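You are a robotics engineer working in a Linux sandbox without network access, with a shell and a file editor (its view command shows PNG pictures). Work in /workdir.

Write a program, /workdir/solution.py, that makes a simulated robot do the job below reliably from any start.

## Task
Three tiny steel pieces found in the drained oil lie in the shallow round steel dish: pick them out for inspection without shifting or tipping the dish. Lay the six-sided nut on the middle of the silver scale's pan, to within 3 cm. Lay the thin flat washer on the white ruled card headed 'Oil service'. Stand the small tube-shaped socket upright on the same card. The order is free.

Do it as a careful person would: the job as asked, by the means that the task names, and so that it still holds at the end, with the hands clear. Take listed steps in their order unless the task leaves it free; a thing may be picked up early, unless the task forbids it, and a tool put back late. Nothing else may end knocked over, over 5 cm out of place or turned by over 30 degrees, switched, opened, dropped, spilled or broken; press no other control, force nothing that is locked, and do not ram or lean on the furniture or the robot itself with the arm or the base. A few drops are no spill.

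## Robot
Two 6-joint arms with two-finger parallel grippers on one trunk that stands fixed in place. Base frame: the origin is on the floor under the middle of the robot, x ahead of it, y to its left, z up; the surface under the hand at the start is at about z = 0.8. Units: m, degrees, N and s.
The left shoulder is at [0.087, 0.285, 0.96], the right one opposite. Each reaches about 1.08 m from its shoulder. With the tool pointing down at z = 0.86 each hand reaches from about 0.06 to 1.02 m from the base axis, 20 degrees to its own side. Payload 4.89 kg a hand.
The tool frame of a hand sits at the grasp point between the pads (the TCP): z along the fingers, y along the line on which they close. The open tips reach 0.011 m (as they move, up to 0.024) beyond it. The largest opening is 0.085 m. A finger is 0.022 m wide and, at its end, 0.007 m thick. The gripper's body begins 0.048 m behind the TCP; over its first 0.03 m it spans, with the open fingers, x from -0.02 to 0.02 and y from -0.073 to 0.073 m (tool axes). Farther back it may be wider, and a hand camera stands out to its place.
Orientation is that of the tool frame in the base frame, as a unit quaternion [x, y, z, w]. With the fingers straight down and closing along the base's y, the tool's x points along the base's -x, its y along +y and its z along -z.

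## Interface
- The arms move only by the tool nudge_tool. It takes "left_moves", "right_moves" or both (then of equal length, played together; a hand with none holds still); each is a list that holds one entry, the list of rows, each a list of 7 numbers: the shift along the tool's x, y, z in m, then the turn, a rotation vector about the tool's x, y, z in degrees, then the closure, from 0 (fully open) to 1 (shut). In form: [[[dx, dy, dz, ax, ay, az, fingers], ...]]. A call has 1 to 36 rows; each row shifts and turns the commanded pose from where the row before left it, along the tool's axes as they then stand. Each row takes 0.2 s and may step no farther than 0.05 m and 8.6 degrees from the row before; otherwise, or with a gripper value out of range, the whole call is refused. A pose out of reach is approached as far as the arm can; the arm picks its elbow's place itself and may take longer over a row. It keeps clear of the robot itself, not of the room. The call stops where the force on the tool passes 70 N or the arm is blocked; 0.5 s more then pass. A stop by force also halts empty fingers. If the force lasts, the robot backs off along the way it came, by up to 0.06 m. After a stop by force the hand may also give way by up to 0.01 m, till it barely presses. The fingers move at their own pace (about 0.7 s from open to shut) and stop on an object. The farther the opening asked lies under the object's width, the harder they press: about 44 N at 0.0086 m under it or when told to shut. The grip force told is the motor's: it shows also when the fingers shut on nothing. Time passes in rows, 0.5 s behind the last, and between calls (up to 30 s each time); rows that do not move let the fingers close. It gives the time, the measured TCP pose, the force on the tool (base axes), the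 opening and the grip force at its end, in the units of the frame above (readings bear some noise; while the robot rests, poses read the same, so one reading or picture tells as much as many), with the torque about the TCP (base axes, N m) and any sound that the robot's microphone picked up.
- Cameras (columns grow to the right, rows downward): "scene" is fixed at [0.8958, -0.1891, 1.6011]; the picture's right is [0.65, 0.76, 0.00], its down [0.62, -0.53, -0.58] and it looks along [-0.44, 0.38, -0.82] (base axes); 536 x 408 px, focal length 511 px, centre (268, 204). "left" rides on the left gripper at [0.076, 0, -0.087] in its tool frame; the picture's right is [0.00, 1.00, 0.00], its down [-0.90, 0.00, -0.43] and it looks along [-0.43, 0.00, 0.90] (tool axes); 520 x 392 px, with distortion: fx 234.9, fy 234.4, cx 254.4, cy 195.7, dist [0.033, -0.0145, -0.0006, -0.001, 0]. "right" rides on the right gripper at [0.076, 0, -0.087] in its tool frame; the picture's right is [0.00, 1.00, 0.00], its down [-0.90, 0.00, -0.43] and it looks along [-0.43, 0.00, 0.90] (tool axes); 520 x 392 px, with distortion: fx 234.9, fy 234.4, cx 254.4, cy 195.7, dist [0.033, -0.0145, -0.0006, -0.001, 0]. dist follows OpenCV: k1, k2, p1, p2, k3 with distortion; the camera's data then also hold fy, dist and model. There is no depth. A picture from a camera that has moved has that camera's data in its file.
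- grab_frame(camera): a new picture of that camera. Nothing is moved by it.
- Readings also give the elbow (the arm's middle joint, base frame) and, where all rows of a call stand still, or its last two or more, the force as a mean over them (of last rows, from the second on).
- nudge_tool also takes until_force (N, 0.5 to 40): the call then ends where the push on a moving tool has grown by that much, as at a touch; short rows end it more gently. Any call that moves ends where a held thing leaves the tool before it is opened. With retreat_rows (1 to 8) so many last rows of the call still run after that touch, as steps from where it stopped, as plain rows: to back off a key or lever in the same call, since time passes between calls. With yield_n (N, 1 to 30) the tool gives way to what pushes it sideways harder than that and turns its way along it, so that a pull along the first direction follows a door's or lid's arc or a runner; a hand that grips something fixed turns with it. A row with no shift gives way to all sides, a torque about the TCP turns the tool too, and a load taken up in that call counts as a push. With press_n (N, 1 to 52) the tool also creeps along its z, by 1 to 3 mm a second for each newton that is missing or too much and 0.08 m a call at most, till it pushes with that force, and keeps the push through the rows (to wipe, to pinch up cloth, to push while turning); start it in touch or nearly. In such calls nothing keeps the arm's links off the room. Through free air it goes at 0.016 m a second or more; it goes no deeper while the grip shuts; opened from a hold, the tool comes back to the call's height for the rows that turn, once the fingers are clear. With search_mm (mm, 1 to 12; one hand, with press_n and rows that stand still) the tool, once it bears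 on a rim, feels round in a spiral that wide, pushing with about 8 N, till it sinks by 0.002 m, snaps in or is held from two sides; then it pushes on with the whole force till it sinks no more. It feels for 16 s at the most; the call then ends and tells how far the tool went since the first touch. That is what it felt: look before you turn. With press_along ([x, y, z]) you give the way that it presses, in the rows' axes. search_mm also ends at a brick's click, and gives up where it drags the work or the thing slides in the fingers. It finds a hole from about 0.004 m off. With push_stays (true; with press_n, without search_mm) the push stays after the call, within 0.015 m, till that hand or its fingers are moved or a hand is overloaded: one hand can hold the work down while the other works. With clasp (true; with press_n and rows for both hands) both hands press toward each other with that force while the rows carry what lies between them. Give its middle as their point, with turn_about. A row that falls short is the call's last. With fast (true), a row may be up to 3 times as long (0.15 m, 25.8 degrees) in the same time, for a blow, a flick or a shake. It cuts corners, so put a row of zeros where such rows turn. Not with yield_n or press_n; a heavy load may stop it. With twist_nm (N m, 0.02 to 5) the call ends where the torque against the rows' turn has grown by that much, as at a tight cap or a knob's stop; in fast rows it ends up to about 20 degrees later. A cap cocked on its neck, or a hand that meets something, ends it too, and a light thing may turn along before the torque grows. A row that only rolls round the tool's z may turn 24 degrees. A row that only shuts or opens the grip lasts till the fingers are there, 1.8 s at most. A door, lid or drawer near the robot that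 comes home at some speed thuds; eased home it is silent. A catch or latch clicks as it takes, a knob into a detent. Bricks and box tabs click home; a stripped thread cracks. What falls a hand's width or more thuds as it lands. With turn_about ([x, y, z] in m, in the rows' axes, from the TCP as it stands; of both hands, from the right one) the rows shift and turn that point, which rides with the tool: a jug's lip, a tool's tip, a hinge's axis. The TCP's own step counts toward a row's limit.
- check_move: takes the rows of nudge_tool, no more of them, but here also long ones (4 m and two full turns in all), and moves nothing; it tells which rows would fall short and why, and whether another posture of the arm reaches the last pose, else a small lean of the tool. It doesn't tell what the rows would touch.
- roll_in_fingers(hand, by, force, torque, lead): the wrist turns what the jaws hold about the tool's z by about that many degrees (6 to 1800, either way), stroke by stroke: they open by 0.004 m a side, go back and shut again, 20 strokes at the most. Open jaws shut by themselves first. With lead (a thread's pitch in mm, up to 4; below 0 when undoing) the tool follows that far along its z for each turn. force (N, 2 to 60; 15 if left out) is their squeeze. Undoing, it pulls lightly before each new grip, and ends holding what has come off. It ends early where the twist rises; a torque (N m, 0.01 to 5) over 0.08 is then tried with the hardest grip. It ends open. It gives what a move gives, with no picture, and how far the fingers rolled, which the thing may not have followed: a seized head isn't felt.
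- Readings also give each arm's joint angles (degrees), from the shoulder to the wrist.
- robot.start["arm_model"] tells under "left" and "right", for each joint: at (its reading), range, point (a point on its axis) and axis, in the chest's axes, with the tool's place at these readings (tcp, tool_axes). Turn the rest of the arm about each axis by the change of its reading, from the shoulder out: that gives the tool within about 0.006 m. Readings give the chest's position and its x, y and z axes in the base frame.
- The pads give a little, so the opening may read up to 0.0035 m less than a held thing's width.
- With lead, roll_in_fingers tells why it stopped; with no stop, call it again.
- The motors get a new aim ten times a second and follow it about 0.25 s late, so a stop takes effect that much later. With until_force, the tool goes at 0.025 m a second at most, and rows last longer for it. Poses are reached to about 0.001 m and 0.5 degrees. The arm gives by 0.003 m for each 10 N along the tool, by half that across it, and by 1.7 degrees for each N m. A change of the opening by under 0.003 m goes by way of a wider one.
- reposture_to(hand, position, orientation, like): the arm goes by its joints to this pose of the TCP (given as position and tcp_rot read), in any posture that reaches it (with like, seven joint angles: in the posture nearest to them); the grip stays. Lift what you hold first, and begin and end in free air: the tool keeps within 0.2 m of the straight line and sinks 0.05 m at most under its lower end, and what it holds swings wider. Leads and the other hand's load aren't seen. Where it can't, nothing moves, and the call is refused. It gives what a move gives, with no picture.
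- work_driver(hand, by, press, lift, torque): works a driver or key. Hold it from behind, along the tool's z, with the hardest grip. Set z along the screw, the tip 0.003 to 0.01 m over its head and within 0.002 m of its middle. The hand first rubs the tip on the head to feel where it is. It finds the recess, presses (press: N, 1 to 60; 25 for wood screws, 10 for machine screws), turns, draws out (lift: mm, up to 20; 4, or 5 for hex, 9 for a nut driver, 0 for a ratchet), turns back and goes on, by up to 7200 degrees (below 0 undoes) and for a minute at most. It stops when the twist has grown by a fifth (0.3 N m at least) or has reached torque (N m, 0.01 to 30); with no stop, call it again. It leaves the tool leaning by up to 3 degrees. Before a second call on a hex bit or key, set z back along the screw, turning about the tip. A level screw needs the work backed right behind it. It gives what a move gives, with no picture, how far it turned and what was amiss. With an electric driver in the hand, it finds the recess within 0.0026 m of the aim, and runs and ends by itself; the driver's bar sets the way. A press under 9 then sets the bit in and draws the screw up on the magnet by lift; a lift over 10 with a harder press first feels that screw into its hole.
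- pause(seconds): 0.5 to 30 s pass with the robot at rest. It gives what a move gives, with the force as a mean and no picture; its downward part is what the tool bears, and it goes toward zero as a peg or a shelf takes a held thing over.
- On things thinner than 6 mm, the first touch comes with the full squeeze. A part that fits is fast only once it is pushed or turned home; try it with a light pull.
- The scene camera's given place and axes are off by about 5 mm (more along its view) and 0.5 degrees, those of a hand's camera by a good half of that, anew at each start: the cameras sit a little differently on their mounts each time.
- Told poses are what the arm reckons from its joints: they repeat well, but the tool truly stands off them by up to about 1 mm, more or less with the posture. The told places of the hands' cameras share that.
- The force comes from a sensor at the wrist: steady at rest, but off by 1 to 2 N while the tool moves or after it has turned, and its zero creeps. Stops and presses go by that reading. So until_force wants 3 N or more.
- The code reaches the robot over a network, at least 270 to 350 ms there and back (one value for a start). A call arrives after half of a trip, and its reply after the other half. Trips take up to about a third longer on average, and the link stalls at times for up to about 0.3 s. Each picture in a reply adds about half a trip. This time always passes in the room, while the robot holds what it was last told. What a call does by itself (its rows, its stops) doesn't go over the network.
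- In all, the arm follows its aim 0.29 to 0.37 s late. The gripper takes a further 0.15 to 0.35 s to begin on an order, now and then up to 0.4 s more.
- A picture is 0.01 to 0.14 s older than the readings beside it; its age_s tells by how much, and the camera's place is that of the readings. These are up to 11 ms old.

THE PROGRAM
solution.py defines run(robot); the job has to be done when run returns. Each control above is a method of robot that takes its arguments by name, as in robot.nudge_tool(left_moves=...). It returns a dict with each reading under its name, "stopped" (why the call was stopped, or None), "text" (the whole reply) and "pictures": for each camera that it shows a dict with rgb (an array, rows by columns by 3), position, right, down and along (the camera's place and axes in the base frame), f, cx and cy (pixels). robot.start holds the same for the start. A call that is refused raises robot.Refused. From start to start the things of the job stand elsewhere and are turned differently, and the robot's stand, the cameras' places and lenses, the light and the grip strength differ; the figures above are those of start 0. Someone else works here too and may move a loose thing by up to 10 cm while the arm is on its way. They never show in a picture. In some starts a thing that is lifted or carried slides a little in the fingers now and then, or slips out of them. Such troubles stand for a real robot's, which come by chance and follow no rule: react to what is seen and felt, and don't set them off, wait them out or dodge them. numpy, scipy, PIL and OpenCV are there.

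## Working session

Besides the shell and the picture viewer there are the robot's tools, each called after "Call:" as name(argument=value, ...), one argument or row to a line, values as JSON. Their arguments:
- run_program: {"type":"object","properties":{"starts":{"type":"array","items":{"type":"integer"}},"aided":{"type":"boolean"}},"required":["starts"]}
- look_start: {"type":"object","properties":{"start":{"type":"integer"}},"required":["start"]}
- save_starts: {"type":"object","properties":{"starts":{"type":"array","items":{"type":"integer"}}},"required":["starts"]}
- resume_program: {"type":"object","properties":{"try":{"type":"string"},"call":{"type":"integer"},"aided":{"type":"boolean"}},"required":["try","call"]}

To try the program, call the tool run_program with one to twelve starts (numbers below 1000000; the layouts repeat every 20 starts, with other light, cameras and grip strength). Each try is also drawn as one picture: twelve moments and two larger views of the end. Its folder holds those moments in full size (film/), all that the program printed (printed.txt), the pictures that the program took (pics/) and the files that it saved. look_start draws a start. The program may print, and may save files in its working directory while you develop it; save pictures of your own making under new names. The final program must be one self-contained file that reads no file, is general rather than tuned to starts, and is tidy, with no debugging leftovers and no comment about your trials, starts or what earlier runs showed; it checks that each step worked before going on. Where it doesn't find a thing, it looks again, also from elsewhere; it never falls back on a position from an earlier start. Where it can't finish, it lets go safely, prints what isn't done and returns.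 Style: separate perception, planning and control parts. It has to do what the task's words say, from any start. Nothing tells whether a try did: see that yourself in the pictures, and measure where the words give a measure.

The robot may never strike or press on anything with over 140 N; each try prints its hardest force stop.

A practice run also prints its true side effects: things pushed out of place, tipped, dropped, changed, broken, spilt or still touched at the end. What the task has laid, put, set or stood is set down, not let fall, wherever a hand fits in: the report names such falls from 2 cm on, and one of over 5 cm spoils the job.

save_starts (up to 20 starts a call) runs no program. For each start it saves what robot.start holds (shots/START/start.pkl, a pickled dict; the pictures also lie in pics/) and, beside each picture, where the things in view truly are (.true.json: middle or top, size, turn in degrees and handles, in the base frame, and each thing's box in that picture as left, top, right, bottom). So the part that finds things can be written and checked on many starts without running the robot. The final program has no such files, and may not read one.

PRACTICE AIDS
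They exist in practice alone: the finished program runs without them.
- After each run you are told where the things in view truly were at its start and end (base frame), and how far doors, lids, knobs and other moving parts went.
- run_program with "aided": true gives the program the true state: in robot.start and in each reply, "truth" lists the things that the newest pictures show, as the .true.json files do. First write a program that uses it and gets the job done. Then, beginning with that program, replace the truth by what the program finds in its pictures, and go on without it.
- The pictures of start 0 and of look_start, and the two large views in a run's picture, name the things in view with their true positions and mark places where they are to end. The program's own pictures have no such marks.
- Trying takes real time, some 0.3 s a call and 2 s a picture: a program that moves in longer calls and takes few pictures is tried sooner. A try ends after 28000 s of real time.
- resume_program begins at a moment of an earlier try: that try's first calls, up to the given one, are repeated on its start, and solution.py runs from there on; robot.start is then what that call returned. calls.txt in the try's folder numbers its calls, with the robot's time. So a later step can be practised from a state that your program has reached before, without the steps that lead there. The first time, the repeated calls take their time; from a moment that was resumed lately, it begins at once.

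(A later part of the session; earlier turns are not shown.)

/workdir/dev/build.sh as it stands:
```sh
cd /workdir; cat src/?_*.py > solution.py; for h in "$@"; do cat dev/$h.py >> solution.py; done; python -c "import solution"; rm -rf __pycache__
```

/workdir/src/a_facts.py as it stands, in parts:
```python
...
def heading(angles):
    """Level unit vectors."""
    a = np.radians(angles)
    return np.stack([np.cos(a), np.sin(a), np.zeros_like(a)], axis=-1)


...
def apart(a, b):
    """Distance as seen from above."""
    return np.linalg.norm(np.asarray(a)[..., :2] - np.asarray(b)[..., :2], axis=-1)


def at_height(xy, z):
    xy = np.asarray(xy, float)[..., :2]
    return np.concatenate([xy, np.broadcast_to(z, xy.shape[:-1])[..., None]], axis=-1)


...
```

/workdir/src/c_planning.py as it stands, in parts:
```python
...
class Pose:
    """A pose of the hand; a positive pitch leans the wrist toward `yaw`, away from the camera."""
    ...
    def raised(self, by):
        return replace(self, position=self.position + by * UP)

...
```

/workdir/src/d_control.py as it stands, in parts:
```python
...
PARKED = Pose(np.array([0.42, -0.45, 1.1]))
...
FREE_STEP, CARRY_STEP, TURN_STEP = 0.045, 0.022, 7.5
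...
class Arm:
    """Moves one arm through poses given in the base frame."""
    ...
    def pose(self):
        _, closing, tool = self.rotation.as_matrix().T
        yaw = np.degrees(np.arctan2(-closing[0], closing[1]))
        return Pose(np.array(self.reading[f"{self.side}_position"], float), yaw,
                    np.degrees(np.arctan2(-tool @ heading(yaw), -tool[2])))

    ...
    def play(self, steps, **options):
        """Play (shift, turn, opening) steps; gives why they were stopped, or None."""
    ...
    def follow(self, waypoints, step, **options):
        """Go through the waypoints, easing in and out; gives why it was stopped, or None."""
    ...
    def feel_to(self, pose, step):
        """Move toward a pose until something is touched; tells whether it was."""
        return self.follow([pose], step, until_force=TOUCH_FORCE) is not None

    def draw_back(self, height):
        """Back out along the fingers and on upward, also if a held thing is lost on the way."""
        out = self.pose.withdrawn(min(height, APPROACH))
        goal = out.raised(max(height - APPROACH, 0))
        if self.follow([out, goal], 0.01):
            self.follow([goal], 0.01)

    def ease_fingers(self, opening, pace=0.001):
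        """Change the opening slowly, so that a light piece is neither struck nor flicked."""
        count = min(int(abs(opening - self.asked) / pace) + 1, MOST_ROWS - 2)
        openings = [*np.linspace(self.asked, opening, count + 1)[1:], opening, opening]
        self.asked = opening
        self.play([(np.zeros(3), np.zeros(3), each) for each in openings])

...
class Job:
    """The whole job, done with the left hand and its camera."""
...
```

```bash
cd /workdir && for f in runs/014_*/log.txt; do echo $f; cut -d'|' -f1,3,4 $f | sed 's/\[0\.[0-9]*, .*//' | tr -s ' '; done
```

```text
runs/014_start22/log.txt
0.0 0 0.0022 | z0.8379 F 2.1 w0.0235 g 8.0 | z0.8491 F 0.3 w0.0233 g 6.8 [ 0. 0. -23.1] 0 
0.0 0 0.003 | z0.8405 F 3.3 w0.0209 g 0.4 | z0.8512 F -0.2 w0.0209 g 0.0 [ 6.3 -24.8 -36.2] 0 
0.003 0 0.0022 | z0.8378 F 3.0 w0.0233 g 10.6 | z0.8487 F 0.1 w0.0233 g 10.5 [ 1.8 2.4 -22.7] 0 
0.003 0 0.003 | z0.8378 F 2.2 w0.0233 g 11.8 | z0.8488 F -0.5 w0.0233 g 12.5 [ 2.1 2.8 -22.8] 0 
0.006 0 0.0022 | z0.8376 F 3.8 w0.0233 g 8.9 | z0.8975 F 0.0 w0.0221 g 0.0 STOP 8 [ 2.9 26.6 -82.5] 0 
0.006 0 0.003 | z0.8378 F 3.7 w0.0233 g 12.2 | z0.8981 F 0.6 w0.0197 g 0.0 STOP 17 [ -1.6 0.8 -83.1] 0 
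0.008 0 0.0022 | z0.8400 F 4.3 w0.0319 g 24.9 | z0.8499 F 0.1 w0.0319 g 24.8 [ 3.7 7.6 -34.9] 0 
0.008 0 0.003 | z0.8377 F 2.9 w0.0240 g 14.7 | z0.8489 F 0.8 w0.0240 g 15.5 [ 5. 6.5 -22.9] 0 
-0.002 0 0.0022 | z0.8376 F 2.9 w0.0240 g 10.4 | z0.8486 F -0.6 w0.0240 g 9.8 [ -1.6 -1.3 -22.6] 0 
-0.002 0 0.003 | z0.8375 F 0.7 w0.0240 g 9.9 STOP 16 | z0.8488 F -0.1 w0.0240 g 15.5 [ -0.9 -1.8 -22.8] 0 
0.001 0 0.0022 | z0.8379 F 3.5 w0.0240 g 11.0 | z0.8483 F 0.9 w0.0240 g 10.8 [ 1. 1.2 -22.3] 0 
0.001 0 0.003 | z0.8377 F 3.0 w0.0240 g 15.2 | z0.8488 F -0.1 w0.0235 g 15.6 [ 0.7 1.2 -22.8] 0 
runs/014_start24/log.txt
0.0 0 0.0022 | z0.8387 F 2.6 w0.0237 g 5.5 | z0.8498 F -0.8 w0.0237 g 5.7 [ -0.1 0. -23.8] 1 
0.0 0 0.003 | z0.8388 F 2.0 w0.0237 g 10.5 | z0.8497 F -0.3 w0.0237 g 11.0 [ -0.1 0. -23.7] 1 
0.003 0 0.0022 | z0.8389 F 1.9 w0.0237 g 7.6 | z0.8500 F 0.0 w0.0237 g 7.8 [ 2.5 2.9 -24. ] 0 
0.003 0 0.003 | z0.8386 F 2.4 w0.0237 g 11.3 | z0.8498 F -0.1 w0.0237 g 10.5 [ 0.4 2.1 -23.8] 1 
0.006 0 0.0022 | z0.8388 F 3.6 w0.0237 g 5.0 | z0.8500 F 0.4 w0.0237 g 6.0 [ 3.2 4.8 -24. ] 0 
0.006 0 0.003 | z0.8388 F 3.2 w0.0237 g 7.4 | z0.8498 F 0.8 w0.0237 g 7.5 [ 4.1 4.6 -23.8] 0 
0.008 0 0.0022 | z0.8388 F 2.9 w0.0230 g 3.6 | z0.8501 F 0.4 w0.0230 g 3.7 [ 5.5 6.7 -24.1] 1 
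0.008 0 0.003 | z0.8388 F 2.9 w0.0230 g 7.5 | z0.8501 F 0.5 w0.0230 g 7.9 [ 4.7 6.2 -24.1] 0 
-0.002 0 0.0022 | z0.8389 F 2.4 w0.0230 g 6.0 | z0.8495 F -0.2 w0.0230 g 6.2 [ -1.6 -1.2 -23.5] 0 
-0.002 0 0.003 | z0.8389 F 2.5 w0.0230 g 8.1 | z0.8496 F 0.2 w0.0230 g 7.8 [ -1.5 -1. -23.6] 0 
0.001 0 0.0022 | z0.8388 F 3.1 w0.0230 g 5.4 | z0.8500 F 0.3 w0.0230 g 5.4 [ 0.3 0.6 -24. ] 0 
0.001 0 0.003 | z0.8388 F 2.6 w0.0230 g 6.8 | z0.8497 F 0.7 w0.0230 g 6.7 [ 0.2 0.5 -23.7] 0 
runs/014_start25/log.txt
0.0 0 0.0022 | z0.8381 F 3.3 w0.0235 g 7.6 | z0.8492 F 0.4 w0.0235 g 7.5 [ 0. 0. -23.2] 0 
0.0 0 0.003 | z0.8409 F 3.3 w0.0207 g 0.4 | z0.8517 F 0.0 w0.0204 g 0.1 [ -2.1 -25.7 -36.7] 0 
0.003 0 0.0022 | z0.8381 F 2.3 w0.0235 g 6.5 | z0.8496 F 0.4 w0.0235 g 7.1 [ 1.8 3.4 -22.6] 0 
0.003 0 0.003 | z0.8380 F 2.7 w0.0235 g 7.0 | z0.8493 F 0.2 w0.0235 g 6.9 [ 1.4 2.2 -23.3] 0 
0.006 0 0.0022 | z0.8380 F 2.4 w0.0235 g 6.3 | z0.8495 F 0.1 w0.0235 g 6.8 [ 3.3 4.9 -22.5] 0 
0.006 0 0.003 | z0.8409 F 1.6 w0.0207 g 0.0 STOP 16 | z0.8523 F -0.6 w0.0207 g 0.0 [ 0.5 7. -37.3] 0 
0.008 0 0.0022 | z0.8383 F 2.1 w0.0235 g 6.1 | z0.8493 F -0.3 w0.0235 g 6.5 [ 5.3 6.2 -23.3] 0 
0.008 0 0.003 | z0.8380 F 2.9 w0.0235 g 8.8 | z0.8496 F -0.3 w0.0235 g 8.6 [ 4.8 6.6 -22.6] 0 
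-0.002 0 0.0022 | z0.8381 F 2.6 w0.0235 g 7.0 | z0.8493 F 0.3 w0.0235 g 6.3 [ -1.6 -1.7 -23.3] 0 
-0.002 0 0.003 | z0.8381 F 2.8 w0.0232 g 10.3 | z0.8492 F -0.4 w0.0232 g 10.4 [ -1.4 -1.2 -23.2] 0 
0.001 0 0.0022 | z0.8380 F 2.6 w0.0232 g 6.7 | z0.8495 F 0.2 w0.0232 g 6.0 [ 0.4 1.1 -23.5] 0 
0.001 0 0.003 | z0.8379 F 2.5 w0.0232 g 10.9 | z0.8494 F -0.3 w0.0232 g 10.7 [ 1.2 1.1 -23.4] 0 
runs/014_start27/log.txt
0.0 0 0.0022 | z0.8374 F 3.0 w0.0237 g 5.2 | z0.8482 F -0.3 w0.0237 g 5.1 [ 0. 0. -22.2] 0 
0.0 0 0.003 | z0.8378 F 2.8 w0.0237 g 11.0 | z0.8484 F 0.7 w0.0237 g 10.8 [ 0.9 0.6 -22.4] 0 
0.003 0 0.0022 | z0.8377 F 2.3 w0.0232 g 8.4 | z0.8488 F 0.0 w0.0232 g 7.9 [ 2.1 2.3 -22.8] 0 
0.003 0 0.003 | z0.8377 F 2.8 w0.0232 g 11.1 | z0.8485 F -0.5 w0.0232 g 10.5 [ 1.9 1.8 -22.5] 0 
0.006 0 0.0022 | z0.8376 F 2.4 w0.0232 g 7.8 | z0.8487 F -0.8 w0.0232 g 6.8 [ 3.6 4.3 -22.7] 0 
0.006 0 0.003 | z0.8376 F 2.9 w0.0232 g 10.6 | z0.8485 F 0.2 w0.0232 g 10.6 [ 4.1 5.3 -22.5] 0 
0.008 0 0.0022 | z0.8376 F 1.9 w0.0232 g 7.4 | z0.8487 F -0.2 w0.0232 g 7.6 [ 5.7 6.1 -22.7] 0 
0.008 0 0.003 | z0.8376 F 2.9 w0.0232 g 11.3 | z0.8489 F -0.2 w0.0232 g 11.2 [ 4.9 5.7 -22.9] 0 
-0.002 0 0.0022 | z0.8373 F 2.2 w0.0232 g 4.8 | z0.8489 F -0.9 w0.0232 g 4.2 [ -1.5 -1.7 -21.9] 0 
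-0.002 0 0.003 | z0.8376 F 2.0 w0.0232 g 10.7 | z0.8494 F -0.3 w0.0232 g 11.3 [ -1.1 -1.1 -22.4] 0 
0.001 0 0.0022 | z0.8376 F 3.0 w0.0232 g 7.3 | z0.8484 F 0.7 w0.0232 g 8.2 [ 0.7 0.7 -22.4] 0 
0.001 0 0.003 | z0.8376 F 2.6 w0.0232 g 10.9 | z0.8483 F -0.1 w0.0232 g 10.9 [ 0.9 1.2 -22.3] 0 
```

```bash
cd /workdir && cat > dev/exp2.py <<'EOF'

# dev only: washer grip experiment
def run(robot):
    job=Job(robot); arm=job.arm; T={}
    def tr():
        t=arm.reading.get('truth') or []
        for x in (t['things'] if isinstance(t,dict) else t): T[x['name']]=x
        return np.array(T['washer']['centre'])
    home=tr(); Arm(robot,'right').follow([PARKED],FREE_STEP)
    F=open('log.txt','w'); rng=np.random.default_rng(int(home[0]*1e3+home[1]*1e5))
    def st(): r=arm.reading; return f"z{r['left_position'][2]:.4f} F{r['left_force'][2]:5.1f} w{r['left_width']:.4f} g{r['left_finger_force']:5.1f} {'STOP'+r['stopped'][14:17] if r['stopped'] else '      '}"
    Z=np.zeros(3); s=0.0035
    for v in 'ABCD'*10:
        w=tr(); arm.asked=0.035; o=rng.uniform(-0.001,0.005); yaw=rng.uniform(38,62)
        g=Pose(at_height(w-o*heading(yaw)+rng.uniform(-.001,.001)*heading(yaw+90),0.8371),yaw)
        arm.follow([g.raised(0.012),g.raised(0.005)],0.01)
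        arm.feel_to(g.raised(-0.006),0.0013); a=st()
        op=[*np.linspace(0.035,0.024-s,16)[1:]] if v in 'AB' else [0.030,0.0265]
        op+=[0.024-s]*3
        arm.play(([(np.array([0,0,-0.0015]),Z,0.035)] if v in 'BD' else [])+[(Z,Z,e) for e in op])
        arm.asked=0.024-s; b=st()
        here=arm.pose
        arm.follow([here.raised(0.03),here.raised(0.008)],CARRY_STEP); c=st(); rel=np.round((tr()-arm.pose.position)*1e3,1); tilt=T['washer']['tilt']
        ok=arm.opening>0.0222 and rel[2]>-27
        if ok:
            back=Pose(at_height(home-(tr()-arm.pose.position),0.8383),yaw)
            if apart(back.position,arm.pose.position)>0.004: arm.follow([back.raised(0.005)],0.005)
            arm.feel_to(arm.pose.raised(-0.014),0.0016)
        arm.ease_fingers(0.035,0.002)
        if not ok: arm.draw_back(0.012); arm.follow([Pose(at_height(tr(),0.85),yaw)],0.01)
        print(v,'ok' if ok else 'FAIL',round(o,4),'|',a,'|',b,'|',c,rel,tilt,T['steel parts dish']['centre'],file=F,flush=True)
    arm.draw_back(0.1)
EOF
sh dev/build.sh exp2
```

```text
(no output)
```

Call:
run_program(
  starts=[24,25,14,13,15],
  aided=true,
)

```text
start 24: the program ran to its end; ended at 693 s after 261 calls; force stops 0; side effects: none; picture: runs/015_start24/film.png
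truly, at the start (base frame, m): nut middle [0.558, 0.025, 0.818], turned -90.0 degrees; kitchen scale pan top [0.816, 0.2, 0.818], turned -90.0 degrees; washer middle [0.578, 0.075, 0.815], turned -90.0 degrees; index card middle [0.513, 0.354, 0.801], turned 122.0 degrees; wrench socket middle [0.528, 0.065, 0.828], turned -90.0 degrees; steel parts dish middle [0.558, 0.05, 0.821], turned -90.0 degrees; short tape strip middle [0.687, -0.26, 0.868], turned -93.0 degrees; long tape strip middle [0.738, -0.252, 0.868], turned -93.0 degrees; taped engine oil bottle middle [0.745, -0.233, 0.835], turned -93.0 degrees; kitchen scale tare button middle [0.712, 0.145, 0.819], slid to -0.0 (shut 0.0, open 0.002); oil type note middle [0.661, -0.334, 0.8], its own corners [[0.639, -0.286, 0.8], [0.638, -0.382, 0.802], [0.683, -0.383, 0.8], [0.684, -0.287, 0.8]], 100% lying open; measuring jug middle [0.798, 0.42, 0.872], turned 110.0 degrees; oil bottle cap middle [0.857, -0.224, 0.835], turned -93.0 degrees; long funnel middle [0.734, -0.358, 0.824], turned 118.0 degrees
truly, at the end (base frame, m): nut middle [0.558, 0.025, 0.818], turned -91.0 degrees; kitchen scale pan top [0.816, 0.2, 0.818], turned -90.0 degrees; washer middle [0.577, 0.078, 0.815], turned -87.0 degrees; index card middle [0.513, 0.354, 0.801], turned 122.0 degrees; wrench socket middle [0.519, 0.061, 0.828], turned -90.0 degrees; steel parts dish middle [0.558, 0.05, 0.821], turned -90.0 degrees; kitchen scale tare button middle [0.712, 0.145, 0.819], slid to -0.0 (shut 0.0, open 0.002); kitchen scale middle [0.798, 0.2, 0.809], turned -90.0 degrees; taped engine oil bottle middle [0.745, -0.233, 0.835], turned -93.0 degrees; long tape strip middle [0.738, -0.252, 0.868], turned -93.0 degrees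; kinked tape strip middle [0.762, -0.262, 0.867], turned -93.0 degrees; oil type note middle [0.661, -0.334, 0.8], its own corners [[0.639, -0.286, 0.8], [0.638, -0.382, 0.802], [0.683, -0.383, 0.8], [0.684, -0.287, 0.8]], 100% lying open; measuring jug middle [0.798, 0.42, 0.872], turned 110.0 degrees; oil bottle cap middle [0.857, -0.224, 0.835], turned -93.0 degrees
truly, parts that move: kitchen scale tare button slides from 0 (shut) to 2 (open) mm: -0 at the start, -0 to -0 on the way, -0 at the end

start 25: the program ran to its end; ended at 729 s after 264 calls; force stops 0; side effects: none; picture: runs/015_start25/film.png
truly, at the start (base frame, m): nut middle [0.431, 0.025, 0.818], turned -90.0 degrees; kitchen scale pan top [0.689, 0.2, 0.818], turned -90.0 degrees; washer middle [0.451, 0.075, 0.815], turned -90.0 degrees; index card middle [0.447, 0.216, 0.801], turned -13.0 degrees; wrench socket middle [0.401, 0.065, 0.828], turned -90.0 degrees; steel parts dish middle [0.431, 0.05, 0.821], turned -90.0 degrees; short tape strip middle [0.737, -0.26, 0.868], turned -93.0 degrees; measuring jug middle [0.671, 0.42, 0.872], turned 110.0 degrees; long tape strip middle [0.788, -0.252, 0.868], turned -93.0 degrees; taped engine oil bottle middle [0.795, -0.233, 0.835], turned -93.0 degrees; kinked tape strip middle [0.812, -0.262, 0.867], turned -93.0 degrees; oil type note middle [0.711, -0.334, 0.8], its own corners [[0.689, -0.286, 0.8], [0.688, -0.382, 0.802], [0.733, -0.383, 0.8], [0.734, -0.287, 0.8]], 100% lying open; kitchen scale tare button middle [0.585, 0.145, 0.819], slid to -0.0 (shut 0.0, open 0.002); kitchen scale middle [0.671, 0.2, 0.809], turned -90.0 degrees; long funnel middle [0.784, -0.358, 0.824], turned 118.0 degrees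; oil bottle cap middle [0.907, -0.224, 0.835], turned -93.0 degrees
truly, at the end (base frame, m): nut middle [0.431, 0.025, 0.818], turned -90.0 degrees; kitchen scale pan top [0.689, 0.2, 0.818], turned -90.0 degrees; washer middle [0.45, 0.076, 0.815], turned -92.0 degrees; index card middle [0.447, 0.216, 0.801], turned -13.0 degrees; wrench socket middle [0.401, 0.065, 0.828], turned -90.0 degrees; steel parts dish middle [0.431, 0.05, 0.821], turned -90.0 degrees; kitchen scale tare button middle [0.585, 0.145, 0.819], slid to -0.0 (shut 0.0, open 0.002); kitchen scale middle [0.671, 0.2, 0.809], turned -90.0 degrees; measuring jug middle [0.671, 0.42, 0.872], turned 110.0 degrees; oil type note middle [0.711, -0.334, 0.8], its own corners [[0.689, -0.286, 0.8], [0.688, -0.382, 0.802], [0.733, -0.383, 0.8], [0.734, -0.287, 0.8]], 100% lying open; short tape strip middle [0.737, -0.26, 0.868], turned -93.0 degrees
truly, parts that move: kitchen scale tare button slides from 0 (shut) to 2 (open) mm: -0 at the start, -0 to -0 on the way, -0 at the end

start 14: the program ran to its end; ended at 719 s after 260 calls; force stops 0; side effects: none; picture: runs/015_start14/film.png
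truly, at the start (base frame, m): nut middle [0.53, 0.017, 0.818], turned -90.0 degrees; kitchen scale pan top [0.788, 0.192, 0.818], turned -90.0 degrees; washer middle [0.55, 0.067, 0.815], turned -90.0 degrees; index card middle [0.568, 0.276, 0.801], turned 75.0 degrees; wrench socket middle [0.5, 0.057, 0.828], turned -90.0 degrees; steel parts dish middle [0.53, 0.042, 0.821], turned -90.0 degrees; measuring jug middle [0.77, 0.413, 0.872], turned 110.0 degrees; short tape strip middle [0.737, -0.21, 0.868], turned -93.0 degrees; long tape strip middle [0.788, -0.202, 0.868], turned -93.0 degrees; taped engine oil bottle middle [0.795, -0.183, 0.835], turned -93.0 degrees; kinked tape strip middle [0.812, -0.212, 0.867], turned -93.0 degrees; kitchen scale tare button middle [0.684, 0.137, 0.819], slid to -0.0 (shut 0.0, open 0.002); kitchen scale middle [0.77, 0.192, 0.809], turned -90.0 degrees; oil type note middle [0.711, -0.284, 0.8], its own corners [[0.689, -0.236, 0.8], [0.688, -0.332, 0.802], [0.733, -0.333, 0.8], [0.734, -0.237, 0.8]], 100% lying open; long funnel middle [0.784, -0.308, 0.824], turned 118.0 degrees; oil bottle cap middle [0.907, -0.174, 0.835], turned -93.0 degrees
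truly, at the end (base frame, m): nut middle [0.53, 0.017, 0.818], turned -90.0 degrees; kitchen scale pan top [0.788, 0.192, 0.818], turned -90.0 degrees; washer middle [0.551, 0.067, 0.815], turned -24.0 degrees; index card middle [0.568, 0.276, 0.801], turned 75.0 degrees; wrench socket middle [0.5, 0.057, 0.828], turned -90.0 degrees; steel parts dish middle [0.53, 0.042, 0.821], turned -90.0 degrees; kitchen scale tare button middle [0.684, 0.137, 0.819], slid to -0.0 (shut 0.0, open 0.002); kitchen scale middle [0.77, 0.192, 0.809], turned -90.0 degrees; short tape strip middle [0.737, -0.21, 0.868], turned -93.0 degrees; taped engine oil bottle middle [0.795, -0.183, 0.835], turned -93.0 degrees; long tape strip middle [0.788, -0.202, 0.868], turned -93.0 degrees; kinked tape strip middle [0.812, -0.212, 0.867], turned -93.0 degrees; measuring jug middle [0.77, 0.413, 0.872], turned 110.0 degrees; oil type note middle [0.711, -0.284, 0.8], its own corners [[0.689, -0.236, 0.8], [0.688, -0.332, 0.802], [0.733, -0.333, 0.8], [0.734, -0.237, 0.8]], 100% lying open; oil bottle cap middle [0.907, -0.174, 0.835], turned -93.0 degrees
truly, parts that move: kitchen scale tare button slides from 0 (shut) to 2 (open) mm: -0 at the start, -0 to -0 on the way, -0 at the end

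start 13: the program ran to its end; ended at 705 s after 257 calls; force stops 0; side effects: none; picture: runs/015_start13/film.png
truly, at the start (base frame, m): nut middle [0.53, 0.054, 0.818], turned -90.0 degrees; kitchen scale pan top [0.788, 0.229, 0.818], turned -90.0 degrees; washer middle [0.55, 0.104, 0.815], turned -90.0 degrees; index card middle [0.503, 0.252, 0.801], turned -59.0 degrees; wrench socket middle [0.5, 0.094, 0.828], turned -90.0 degrees; steel parts dish middle [0.53, 0.079, 0.821], turned -90.0 degrees; short tape strip middle [0.737, -0.26, 0.868], turned -93.0 degrees; kitchen scale tare button middle [0.684, 0.174, 0.819], slid to -0.0 (shut 0.0, open 0.002); long tape strip middle [0.788, -0.252, 0.868], turned -93.0 degrees; taped engine oil bottle middle [0.795, -0.233, 0.835], turned -93.0 degrees; measuring jug middle [0.77, 0.449, 0.872], turned 110.0 degrees; kinked tape strip middle [0.812, -0.262, 0.867], turned -93.0 degrees; kitchen scale middle [0.77, 0.229, 0.809], turned -90.0 degrees; oil type note middle [0.711, -0.334, 0.8], its own corners [[0.689, -0.286, 0.8], [0.688, -0.382, 0.802], [0.733, -0.383, 0.8], [0.734, -0.287, 0.8]], 100% lying open
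truly, at the end (base frame, m): nut middle [0.53, 0.054, 0.818], turned -90.0 degrees; kitchen scale pan top [0.788, 0.229, 0.818], turned -90.0 degrees; washer middle [0.551, 0.103, 0.815], turned -87.0 degrees; index card middle [0.503, 0.252, 0.801], turned -59.0 degrees; wrench socket middle [0.5, 0.094, 0.828], turned -90.0 degrees; steel parts dish middle [0.53, 0.079, 0.821], turned -90.0 degrees; kitchen scale tare button middle [0.684, 0.174, 0.819], slid to -0.0 (shut 0.0, open 0.002); kitchen scale middle [0.77, 0.229, 0.809], turned -90.0 degrees; measuring jug middle [0.77, 0.449, 0.872], turned 110.0 degrees; short tape strip middle [0.737, -0.26, 0.868], turned -93.0 degrees; taped engine oil bottle middle [0.795, -0.233, 0.835], turned -93.0 degrees; long tape strip middle [0.788, -0.252, 0.868], turned -93.0 degrees; oil type note middle [0.711, -0.334, 0.8], its own corners [[0.689, -0.286, 0.8], [0.688, -0.382, 0.802], [0.733, -0.383, 0.8], [0.734, -0.287, 0.8]], 100% lying open
truly, parts that move: kitchen scale tare button slides from 0 (shut) to 2 (open) mm: -0 at the start, -0 to -0 on the way, -0 at the end

start 15: the program ran to its end; ended at 706 s after 255 calls; force stops 0; side effects: none; picture: runs/015_start15/film.png
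truly, at the start (base frame, m): nut middle [0.55, 0.075, 0.818], turned -90.0 degrees; kitchen scale pan top [0.808, 0.25, 0.818], turned -90.0 degrees; washer middle [0.57, 0.125, 0.815], turned -90.0 degrees; index card middle [0.387, 0.365, 0.801], turned 170.0 degrees; wrench socket middle [0.52, 0.115, 0.828], turned -90.0 degrees; steel parts dish middle [0.55, 0.1, 0.821], turned -90.0 degrees; short tape strip middle [0.687, -0.21, 0.868], turned -93.0 degrees; long tape strip middle [0.738, -0.202, 0.868], turned -93.0 degrees; taped engine oil bottle middle [0.745, -0.183, 0.835], turned -93.0 degrees; kinked tape strip middle [0.762, -0.212, 0.867], turned -93.0 degrees; oil type note middle [0.661, -0.284, 0.8], its own corners [[0.639, -0.236, 0.8], [0.638, -0.332, 0.802], [0.683, -0.333, 0.8], [0.684, -0.237, 0.8]], 100% lying open; long funnel middle [0.734, -0.308, 0.824], turned 118.0 degrees; oil bottle cap middle [0.857, -0.174, 0.835], turned -93.0 degrees; kitchen scale tare button middle [0.704, 0.195, 0.819], slid to -0.0 (shut 0.0, open 0.002); measuring jug middle [0.79, 0.47, 0.872], turned 110.0 degrees
truly, at the end (base frame, m): nut middle [0.55, 0.075, 0.818], turned -90.0 degrees; kitchen scale pan top [0.808, 0.25, 0.818], turned -90.0 degrees; washer middle [0.572, 0.123, 0.815], turned -87.0 degrees; index card middle [0.387, 0.365, 0.801], turned 170.0 degrees; wrench socket middle [0.528, 0.086, 0.828], turned -88.0 degrees; steel parts dish middle [0.55, 0.1, 0.821], turned -90.0 degrees; kitchen scale tare button middle [0.704, 0.195, 0.819], slid to -0.0 (shut 0.0, open 0.002); kitchen scale middle [0.79, 0.25, 0.809], turned -90.0 degrees; taped engine oil bottle middle [0.745, -0.183, 0.835], turned -93.0 degrees; measuring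 jug middle [0.79, 0.47, 0.872], turned 110.0 degrees; oil type note middle [0.661, -0.284, 0.8], its own corners [[0.639, -0.236, 0.8], [0.638, -0.332, 0.802], [0.683, -0.333, 0.8], [0.684, -0.237, 0.8]], 100% lying open; oil bottle cap middle [0.857, -0.174, 0.835], turned -93.0 degrees
truly, parts that move: kitchen scale tare button slides from 0 (shut) to 2 (open) mm: -0 at the start, -0 to -0 on the way, -0 at the end
```

```bash
cd /workdir && cat runs/015_*/log.txt | cut -d' ' -f1,2 | sort | uniq -c; grep -n FAIL runs/015_*/log.txt | tr -s ' ' | cut -c15-230
```

```text
      4 A FAIL
     46 A ok
     31 B FAIL
     19 B ok
     50 C ok
     29 D FAIL
     21 D ok
13/log.txt:4:D FAIL -0.0009 | z0.8367 F 1.4 w0.0355 g 0.0 STOP 7 | z0.8403 F 2.5 w0.0208 g 0.0 | z0.8464 F 0.4 w0.0205 g 0.0 [ 0. -0.6 -31.4] 0 [0.53, 0.079, 0.821]
13/log.txt:6:B FAIL 0.0007 | z0.8371 F 0.9 w0.0352 g 0.0 STOP 7 | z0.8401 F 3.5 w0.0211 g 2.6 | z0.8466 F -0.1 w0.0208 g 0.0 [ 0.5 0.7 -31.6] 0 [0.53, 0.079, 0.821]
13/log.txt:16:D FAIL 0.0027 | z0.8368 F 0.5 w0.0352 g 0.1 STOP 8 | z0.8401 F 2.5 w0.0208 g 0.6 | z0.8461 F 0.7 w0.0205 g 0.1 [ 2. 1.9 -31.1] 0 [0.53, 0.079, 0.821]
13/log.txt:20:D FAIL -0.0003 | z0.8365 F 0.5 w0.0352 g 0.1 STOP 7 | z0.8402 F 3.8 w0.0208 g 1.6 | z0.8465 F -0.2 w0.0198 g 0.1 [ 2. -2.1 -31.5] 0 [0.53, 0.079, 0.821]
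13/log.txt:22:B FAIL 0.0023 | z0.8367 F 0.6 w0.0349 g 0.1 STOP 8 | z0.8401 F 3.7 w0.0208 g 0.9 | z0.8463 F 0.6 w0.0208 g 0.1 [ 2.1 1.3 -31.3] 0 [0.53, 0.079, 0.821]
13/log.txt:26:B FAIL 0.0004 | z0.8367 F 0.8 w0.0352 g 0.1 STOP 7 | z0.8401 F 3.3 w0.0211 g 1.1 | z0.8466 F 0.2 w0.0205 g 0.1 [ 1.1 -0.9 -31.6] 0 [0.53, 0.079, 0.821]
13/log.txt:28:D FAIL 0.0047 | z0.8368 F 0.5 w0.0352 g 0.3 STOP 8 | z0.8400 F 3.4 w0.0208 g 1.8 | z0.8466 F -0.1 w0.0205 g 0.0 [ 3.9 3.1 -31.6] 0 [0.53, 0.079, 0.821]
13/log.txt:32:D FAIL 0.0005 | z0.8368 F 0.3 w0.0352 g 0.1 STOP 8 | z0.8401 F 3.0 w0.0205 g 0.1 | z0.8457 F -0.7 w0.0205 g 0.0 [ 1.3 0.8 -30.7] 0 [0.53, 0.079, 0.821]
13/log.txt:34:B FAIL -0.0006 | z0.8367 F 0.7 w0.0352 g 0.0 STOP 7 | z0.8401 F 4.5 w0.0208 g 0.1 | z0.8462 F 0.4 w0.0208 g 0.1 [ 1. -0.4 -31.2] 0 [0.53, 0.079, 0.821]
14/log.txt:2:B FAIL 0.0045 | z0.8376 F 0.0 w0.0348 g 0.0 STOP 7 | z0.8408 F 3.2 w0.0208 g 0.0 | z0.8474 F -0.6 w0.0208 g 0.1 [ 2. 3.9 -32.4] 0 [0.53, 0.042, 0.821]
14/log.txt:8:D FAIL 0.0041 | z0.8374 F -0.1 w0.0355 g 0.1 STOP 6 | z0.8410 F 2.8 w0.0204 g 0.0 | z0.8474 F 0.8 w0.0204 g 0.1 [ 2.7 3.9 -32.4] 0 [0.53, 0.042, 0.821]
14/log.txt:9:A FAIL 0.004 | z0.8374 F 1.3 w0.0355 g 0.1 STOP 7 | z0.8383 F 3.1 w0.0240 g 16.9 | z0.8474 F 0.3 w0.0348 g 0.0 STOP 5 [ 4.5 0.5 -32.4] 0 [0.53, 0.042, 0.821]
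14/log.txt:10:B FAIL -0.0 | z0.8377 F 1.3 w0.0348 g 0.0 STOP 7 | z0.8411 F 4.1 w0.0196 g 0.3 | z0.8476 F 0.7 w0.0196 g 0.0 [ -0.5 0.9 -32.6] 0 [0.53, 0.042, 0.821]
14/log.txt:12:D FAIL 0.0028 | z0.8377 F 0.1 w0.0348 g 0.1 STOP 7 | z0.8409 F 2.7 w0.0208 g 0.8 | z0.8473 F -0.5 w0.0208 g 0.0 [ 1.4 2.3 -32.3] 0 [0.53, 0.042, 0.821]
14/log.txt:14:B FAIL 0.0014 | z0.8375 F 0.5 w0.0348 g 0.2 STOP 7 | z0.8409 F 5.9 w0.0211 g 1.3 | z0.8472 F 0.8 w0.0208 g 0.2 [ -0.5 2.8 -32.2] 0 [0.53, 0.042, 0.821]
14/log.txt:22:B FAIL 0.0034 | z0.8378 F 0.8 w0.0348 g 0.1 STOP 7 | z0.8411 F 4.3 w0.0204 g 0.5 | z0.8473 F -1.0 w0.0199 g 0.0 [ 3.1 0.8 -32.3] 0 [0.53, 0.042, 0.821]
14/log.txt:24:D FAIL 0.0011 | z0.8375 F 1.1 w0.0348 g 0.0 STOP 7 | z0.8406 F 4.9 w0.0208 g 0.0 | z0.8470 F 1.0 w0.0208 g 0.1 [ 1. 0.4 -32. ] 0 [0.53, 0.042, 0.821]
14/log.txt:26:B FAIL 0.0041 | z0.8377 F 0.3 w0.0348 g 0.0 STOP 7 | z0.8410 F 4.5 w0.0208 g 0.8 | z0.8469 F 0.1 w0.0208 g 0.0 [ -0.2 7.5 -31.9] 0 [0.53, 0.042, 0.821]
14/log.txt:28:D FAIL 0.0027 | z0.8376 F -0.4 w0.0348 g 0.1 STOP 7 | z0.8409 F 4.5 w0.0204 g 0.0 | z0.8466 F -0.7 w0.0204 g 0.1 [ 2.5 -0.2 -31.6] 0 [0.53, 0.042, 0.821]
14/log.txt:32:D FAIL 0.0021 | z0.8375 F 0.8 w0.0348 g 0.1 STOP 7 | z0.8407 F 2.9 w0.0208 g 1.1 | z0.8473 F -0.1 w0.0208 g 0.1 [ 2.7 1.5 -32.3] 0 [0.53, 0.042, 0.821]
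14/log.txt:36:D FAIL 0.0047 | z0.8374 F 0.2 w0.0352 g 0.1 STOP 7 | z0.8410 F 4.6 w0.0208 g 0.0 | z0.8475 F 0.3 w0.0208 g 0.0 [ 4. 3.5 -32.5] 0 [0.53, 0.042, 0.821]
14/log.txt:37:A FAIL 0.0027 | z0.8375 F 0.0 w0.0348 g 0.4 STOP 7 | z0.8385 F 2.2 w0.0240 g 16.7 | z0.8589 F -0.9 w0.0192 g 0.1 STOP 4 [ -2.3 4.2 -43.9] 0 [0.53, 0.042, 0.821]
14/log.txt:38:B FAIL 0.0025 | z0.8375 F 0.0 w0.0352 g 0.0 STOP 8 | z0.8409 F 3.8 w0.0204 g 0.6 | z0.8477 F -0.1 w0.0199 g 0.0 [ 0.8 3.4 -32.7] 0 [0.53, 0.042, 0.821]
15/log.txt:4:D FAIL 0.0046 | z0.8367 F 0.7 w0.0348 g 0.0 STOP 8 | z0.8401 F 4.3 w0.0213 g 0.6 | z0.8466 F 0.4 w0.0208 g 0.0 [ 0.8 5. -31.6] 0 [0.55, 0.1, 0.821]
15/log.txt:6:B FAIL -0.001 | z0.8367 F 0.6 w0.0348 g 0.1 STOP 8 | z0.8402 F 4.4 w0.0208 g 0.2 | z0.8466 F 0.5 w0.0208 g 0.0 [ 0.2 -0.8 -31.6] 0 [0.55, 0.1, 0.821]
15/log.txt:16:D FAIL 0.0023 | z0.8369 F 1.2 w0.0348 g 0.1 STOP 7 | z0.8401 F 3.4 w0.0208 g 0.1 | z0.8464 F 0.6 w0.0208 g 0.1 [ 1.9 1.2 -31.4] 0 [0.55, 0.1, 0.821]
15/log.txt:20:D FAIL 0.0047 | z0.8367 F 0.8 w0.0356 g 0.1 STOP 8 | z0.8402 F 4.5 w0.0208 g 1.2 | z0.8462 F 0.1 w0.0205 g 0.1 [ 4.4 3.2 -31.2] 0 [0.55, 0.1, 0.821]
15/log.txt:24:D FAIL 0.0005 | z0.8369 F 0.6 w0.0348 g 0.0 STOP 8 | z0.8402 F 5.3 w0.0208 g 0.2 | z0.8461 F 0.0 w0.0208 g 0.0 [ -0.3 1.6 -31.1] 0 [0.55, 0.1, 0.821]
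15/log.txt:26:B FAIL 0.0036 | z0.8367 F 0.5 w0.0348 g 0.1 STOP 8 | z0.8402 F 3.1 w0.0208 g 0.7 STOP 19 | z0.8468 F 0.6 w0.0200 g 0.0 [ 2.4 2.7 -31.8] 0 [0.55, 0.1, 0.821]
15/log.txt:29:A FAIL 0.002 | z0.8370 F 0.5 w0.0348 g 0.0 STOP 7 | z0.8380 F 2.7 w0.0235 g 13.5 | z0.8486 F -0.7 w0.0340 g 0.0 STOP 5 [ 4.1 -0.5 -33.6] 0 [0.55, 0.1, 0.821]
15/log.txt:30:B FAIL -0.0008 | z0.8370 F 1.3 w0.0351 g 0.2 STOP 7 | z0.8405 F 0.6 w0.0200 g 0.1 STOP 19 | z0.8484 F 0.9 w0.0200 g 0.0 [ -0.8 -0.8 -33.4] 0 [0.55, 0.1, 0.821]
15/log.txt:34:B FAIL 0.0033 | z0.8369 F 0.8 w0.0348 g 0.1 STOP 8 | z0.8403 F 5.0 w0.0205 g 0.1 | z0.8464 F 0.1 w0.0205 g 0.1 [ 1.9 2.4 -31.4] 0 [0.55, 0.1, 0.821]
15/log.txt:40:D FAIL 0.0026 | z0.8368 F 0.6 w0.0348 g 0.1 STOP 8 | z0.8406 F 4.4 w0.0192 g 2.6 | z0.8454 F 0.4 w0.0232 g 0.1 STOP 3 [ 4.4 -0.9 -30.4] 0 [0.55, 0.1, 0.821]
24/log.txt:1:A FAIL 0.0047 | z0.8380 F 0.6 w0.0349 g 0.1 STOP 8 | z0.8388 F 3.1 w0.0205 g 0.1 | z0.8460 F 0.0 w0.0205 g 0.0 [-19.5 -15.7 -31. ] 0 [0.558, 0.05, 0.821]
24/log.txt:6:B FAIL 0.0005 | z0.8379 F 0.5 w0.0352 g 0.2 STOP 7 | z0.8415 F 0.8 w0.0205 g 0.1 STOP 19 | z0.8498 F 0.3 w0.0205 g 0.0 [ -0.8 2.4 -34.8] 0 [0.558, 0.05, 0.821]
24/log.txt:8:D FAIL 0.0041 | z0.8380 F 0.6 w0.0352 g 0.2 STOP 7 | z0.8414 F 4.2 w0.0208 g 1.4 | z0.8475 F -0.9 w0.0205 g 0.0 [ 0.8 4.4 -32.5] 0 [0.558, 0.05, 0.821]
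24/log.txt:10:B FAIL 0.0036 | z0.8380 F 0.0 w0.0349 g 0.1 STOP 6 | z0.8414 F 4.9 w0.0195 g 0.1 | z0.8478 F 0.3 w0.0195 g 0.0 [ 2.1 2.9 -32.8] 0 [0.558, 0.05, 0.821]
24/log.txt:14:B FAIL -0.0007 | z0.8382 F 0.5 w0.0352 g 0.4 STOP 7 | z0.8414 F 4.6 w0.0205 g 0.1 | z0.8477 F -0.1 w0.0205 g 0.0 [ 0.2 -0.1 -32.7] 0 [0.558, 0.05, 0.821]
24/log.txt:16:D FAIL 0.0008 | z0.8382 F 0.5 w0.0349 g 0.0 STOP 7 | z0.8414 F 4.2 w0.0208 g 0.1 | z0.8483 F 0.1 w0.0208 g 0.1 [ -0.5 1.8 -33.3] 0 [0.558, 0.05, 0.821]
24/log.txt:18:B FAIL -0.0005 | z0.8377 F 1.8 w0.0349 g 0.1 STOP 6 | z0.8413 F 4.1 w0.0208 g 0.1 | z0.8474 F 1.4 w0.0208 g 0.0 [ -0.3 -0.4 -32.4] 0 [0.558, 0.05, 0.821]
24/log.txt:22:B FAIL 0.0036 | z0.8380 F 1.0 w0.0352 g 0.0 STOP 6 | z0.8413 F 5.1 w0.0208 g 1.2 | z0.8472 F 0.7 w0.0205 g 0.0 [ 1. 3.5 -32.2] 0 [0.558, 0.05, 0.821]
24/log.txt:26:B FAIL 0.0001 | z0.8381 F 0.9 w0.0349 g 0.0 STOP 6 | z0.8412 F 4.2 w0.0205 g 0.0 | z0.8474 F 0.5 w0.0205 g 0.0 [ 0. 0.8 -32.4] 0 [0.558, 0.05, 0.821]
24/log.txt:30:B FAIL -0.0 | z0.8380 F -0.4 w0.0352 g 0.0 STOP 7 | z0.8413 F 5.0 w0.0198 g 0.0 | z0.8480 F 0.2 w0.0198 g 0.0 [ -1.7 2. -33. ] 0 [0.558, 0.05, 0.821]
24/log.txt:34:B FAIL 0.0019 | z0.8381 F 0.1 w0.0349 g 0.0 STOP 7 | z0.8413 F 4.8 w0.0208 g 0.6 | z0.8472 F 0.2 w0.0205 g 0.0 [ -0.5 1.8 -32.2] 0 [0.558, 0.05, 0.821]
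24/log.txt:36:D FAIL 0.0048 | z0.8379 F -0.5 w0.0352 g 0.1 STOP 7 | z0.8412 F 3.9 w0.0198 g 0.0 | z0.8477 F -1.0 w0.0198 g 0.0 [ 3.4 5.4 -32.7] 0 [0.558, 0.05, 0.821]
24/log.txt:38:B FAIL 0.0049 | z0.8379 F 0.8 w0.0349 g 0.2 STOP 6 | z0.8415 F 5.6 w0.0198 g 0.0 | z0.8475 F 0.4 w0.0198 g 0.0 [ 2.4 4.6 -32.5] 0 [0.558, 0.05, 0.821]
25/log.txt:4:D FAIL -0.0004 | z0.8374 F -0.2 w0.0353 g 0.1 STOP 8 | z0.8409 F 4.0 w0.0199 g 0.0 | z0.8472 F -0.2 w0.0199 g 0.0 [ -0.9 -0.5 -32.2] 0 [0.431, 0.05, 0.821]
25/log.txt:6:B FAIL -0.0001 | z0.8371 F 0.6 w0.0353 g 0.1 STOP 8 | z0.8406 F 4.3 w0.0199 g 0.1 | z0.8466 F 0.1 w0.0199 g 0.0 [ -1.2 0. -31.6] 0 [0.431, 0.05, 0.821]
25/log.txt:8:D FAIL -0.0008 | z0.8372 F 1.3 w0.0353 g 0.8 STOP 7 | z0.8406 F 3.7 w0.0204 g 0.0 | z0.8468 F 0.3 w0.0204 g 0.1 [ -1.2 -0.1 -31.8] 0 [0.431, 0.05, 0.821]
25/log.txt:10:B FAIL 0.0006 | z0.8373 F 0.7 w0.0347 g 0.0 STOP 8 | z0.8407 F 4.8 w0.0204 g 0.7 | z0.8468 F -0.4 w0.0204 g 0.1 [ -0.2 0.7 -31.8] 0 [0.431, 0.05, 0.821]
25/log.txt:12:D FAIL 0.001 | z0.8371 F 0.7 w0.0353 g 0.0 STOP 8 | z0.8407 F 3.1 w0.0199 g 0.1 | z0.8470 F -0.7 w0.0199 g 0.0 [ 0.8 1.3 -32. ] 0 [0.431, 0.05, 0.821]
25/log.txt:14:B FAIL 0.0015 | z0.8372 F 0.3 w0.0353 g 0.1 STOP 8 | z0.8406 F 4.0 w0.0204 g 0.3 | z0.8468 F 0.2 w0.0204 g 0.1 [ 0.5 0.6 -31.8] 0 [0.431, 0.05, 0.821]
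25/log.txt:16:D FAIL 0.0012 | z0.8372 F 0.8 w0.0353 g 0.0 STOP 7 | z0.8409 F 1.1 w0.0185 g 0.0 STOP 6 | z0.8491 F 0.9 w0.0204 g 0.1 [ -0.9 2.6 -34.1] 0 [0.431, 0.05, 0.821]
25/log.txt:18:B FAIL 0.0042 | z0.8376 F 0.6 w0.0353 g 0.1 STOP 7 | z0.8409 F 4.8 w0.0199 g 1.0 | z0.8468 F -0.1 w0.0199 g 0.0 [ 3.2 3.1 -31.8] 0 [0.431, 0.05, 0.821]
25/log.txt:20:D FAIL -0.0006 | z0.8372 F 0.7 w0.0347 g 0.0 STOP 8 | z0.8406 F 3.6 w0.0207 g 0.1 | z0.8466 F 0.0 w0.0207 g 0.2 [ -1.3 -0.5 -31.6] 0 [0.431, 0.05, 0.821]
25/log.txt:22:B FAIL 0.003 | z0.8372 F 1.2 w0.0353 g 0.1 STOP 7 | z0.8406 F 5.2 w0.0213 g 2.2 | z0.8466 F 0.1 w0.0204 g 0.2 STOP 3 [ 0.8 1.9 -31.6] 0 [0.431, 0.05, 0.821]
25/log.txt:24:D FAIL 0.0017 | z0.8374 F 0.5 w0.0353 g 0.0 STOP 7 | z0.8405 F 4.6 w0.0207 g 0.1 | z0.8469 F 0.5 w0.0207 g 0.1 [ 1.4 1.9 -31.9] 0 [0.431, 0.05, 0.821]
25/log.txt:26:B FAIL 0.0003 | z0.8373 F 0.7 w0.0347 g 0.1 STOP 7 | z0.8405 F 5.2 w0.0207 g 0.2 | z0.8473 F -0.1 w0.0207 g 0.1 [ 0.6 -0.7 -32.3] 0 [0.431, 0.05, 0.821]
25/log.txt:28:D FAIL 0.0006 | z0.8373 F 1.0 w0.0347 g 0.1 STOP 8 | z0.8406 F 4.1 w0.0213 g 1.5 | z0.8467 F -0.2 w0.0207 g 0.0 [ 1.2 -0.6 -31.7] 0 [0.431, 0.05, 0.821]
25/log.txt:30:B FAIL 0.0026 | z0.8372 F 1.0 w0.0353 g 0.0 STOP 8 | z0.8383 F 0.5 w0.0356 g 0.1 | z0.8471 F 0.0 w0.0204 g 0.0 [ 1.3 3.2 -32.1] 0 [0.431, 0.05, 0.821]
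25/log.txt:32:D FAIL -0.0005 | z0.8372 F 0.2 w0.0353 g 0.0 STOP 7 | z0.8407 F 3.2 w0.0199 g 0.0 | z0.8471 F -0.1 w0.0199 g 0.1 [ -1.1 -0.4 -32.1] 0 [0.431, 0.05, 0.821]
25/log.txt:34:B FAIL 0.0047 | z0.8371 F 1.0 w0.0353 g 0.1 STOP 8 | z0.8406 F 4.6 w0.0213 g 0.9 | z0.8469 F 0.3 w0.0207 g 0.1 [ 3. 3.6 -31.9] 0 [0.431, 0.05, 0.821]
25/log.txt:36:D FAIL 0.0016 | z0.8371 F -0.2 w0.0347 g 0.0 STOP 8 | z0.8407 F 3.9 w0.0207 g 0.1 | z0.8469 F 0.1 w0.0207 g 0.1 [ 1.3 1.3 -31.9] 0 [0.431, 0.05, 0.821]
25/log.txt:40:D FAIL 0.0025 | z0.8373 F 0.7 w0.0356 g 0.1 STOP 7 | z0.8407 F 3.5 w0.0204 g 0.3 | z0.8465 F 0.2 w0.0204 g 0.1 [ 1. 1.4 -31.5] 0 [0.431, 0.05, 0.821]
```

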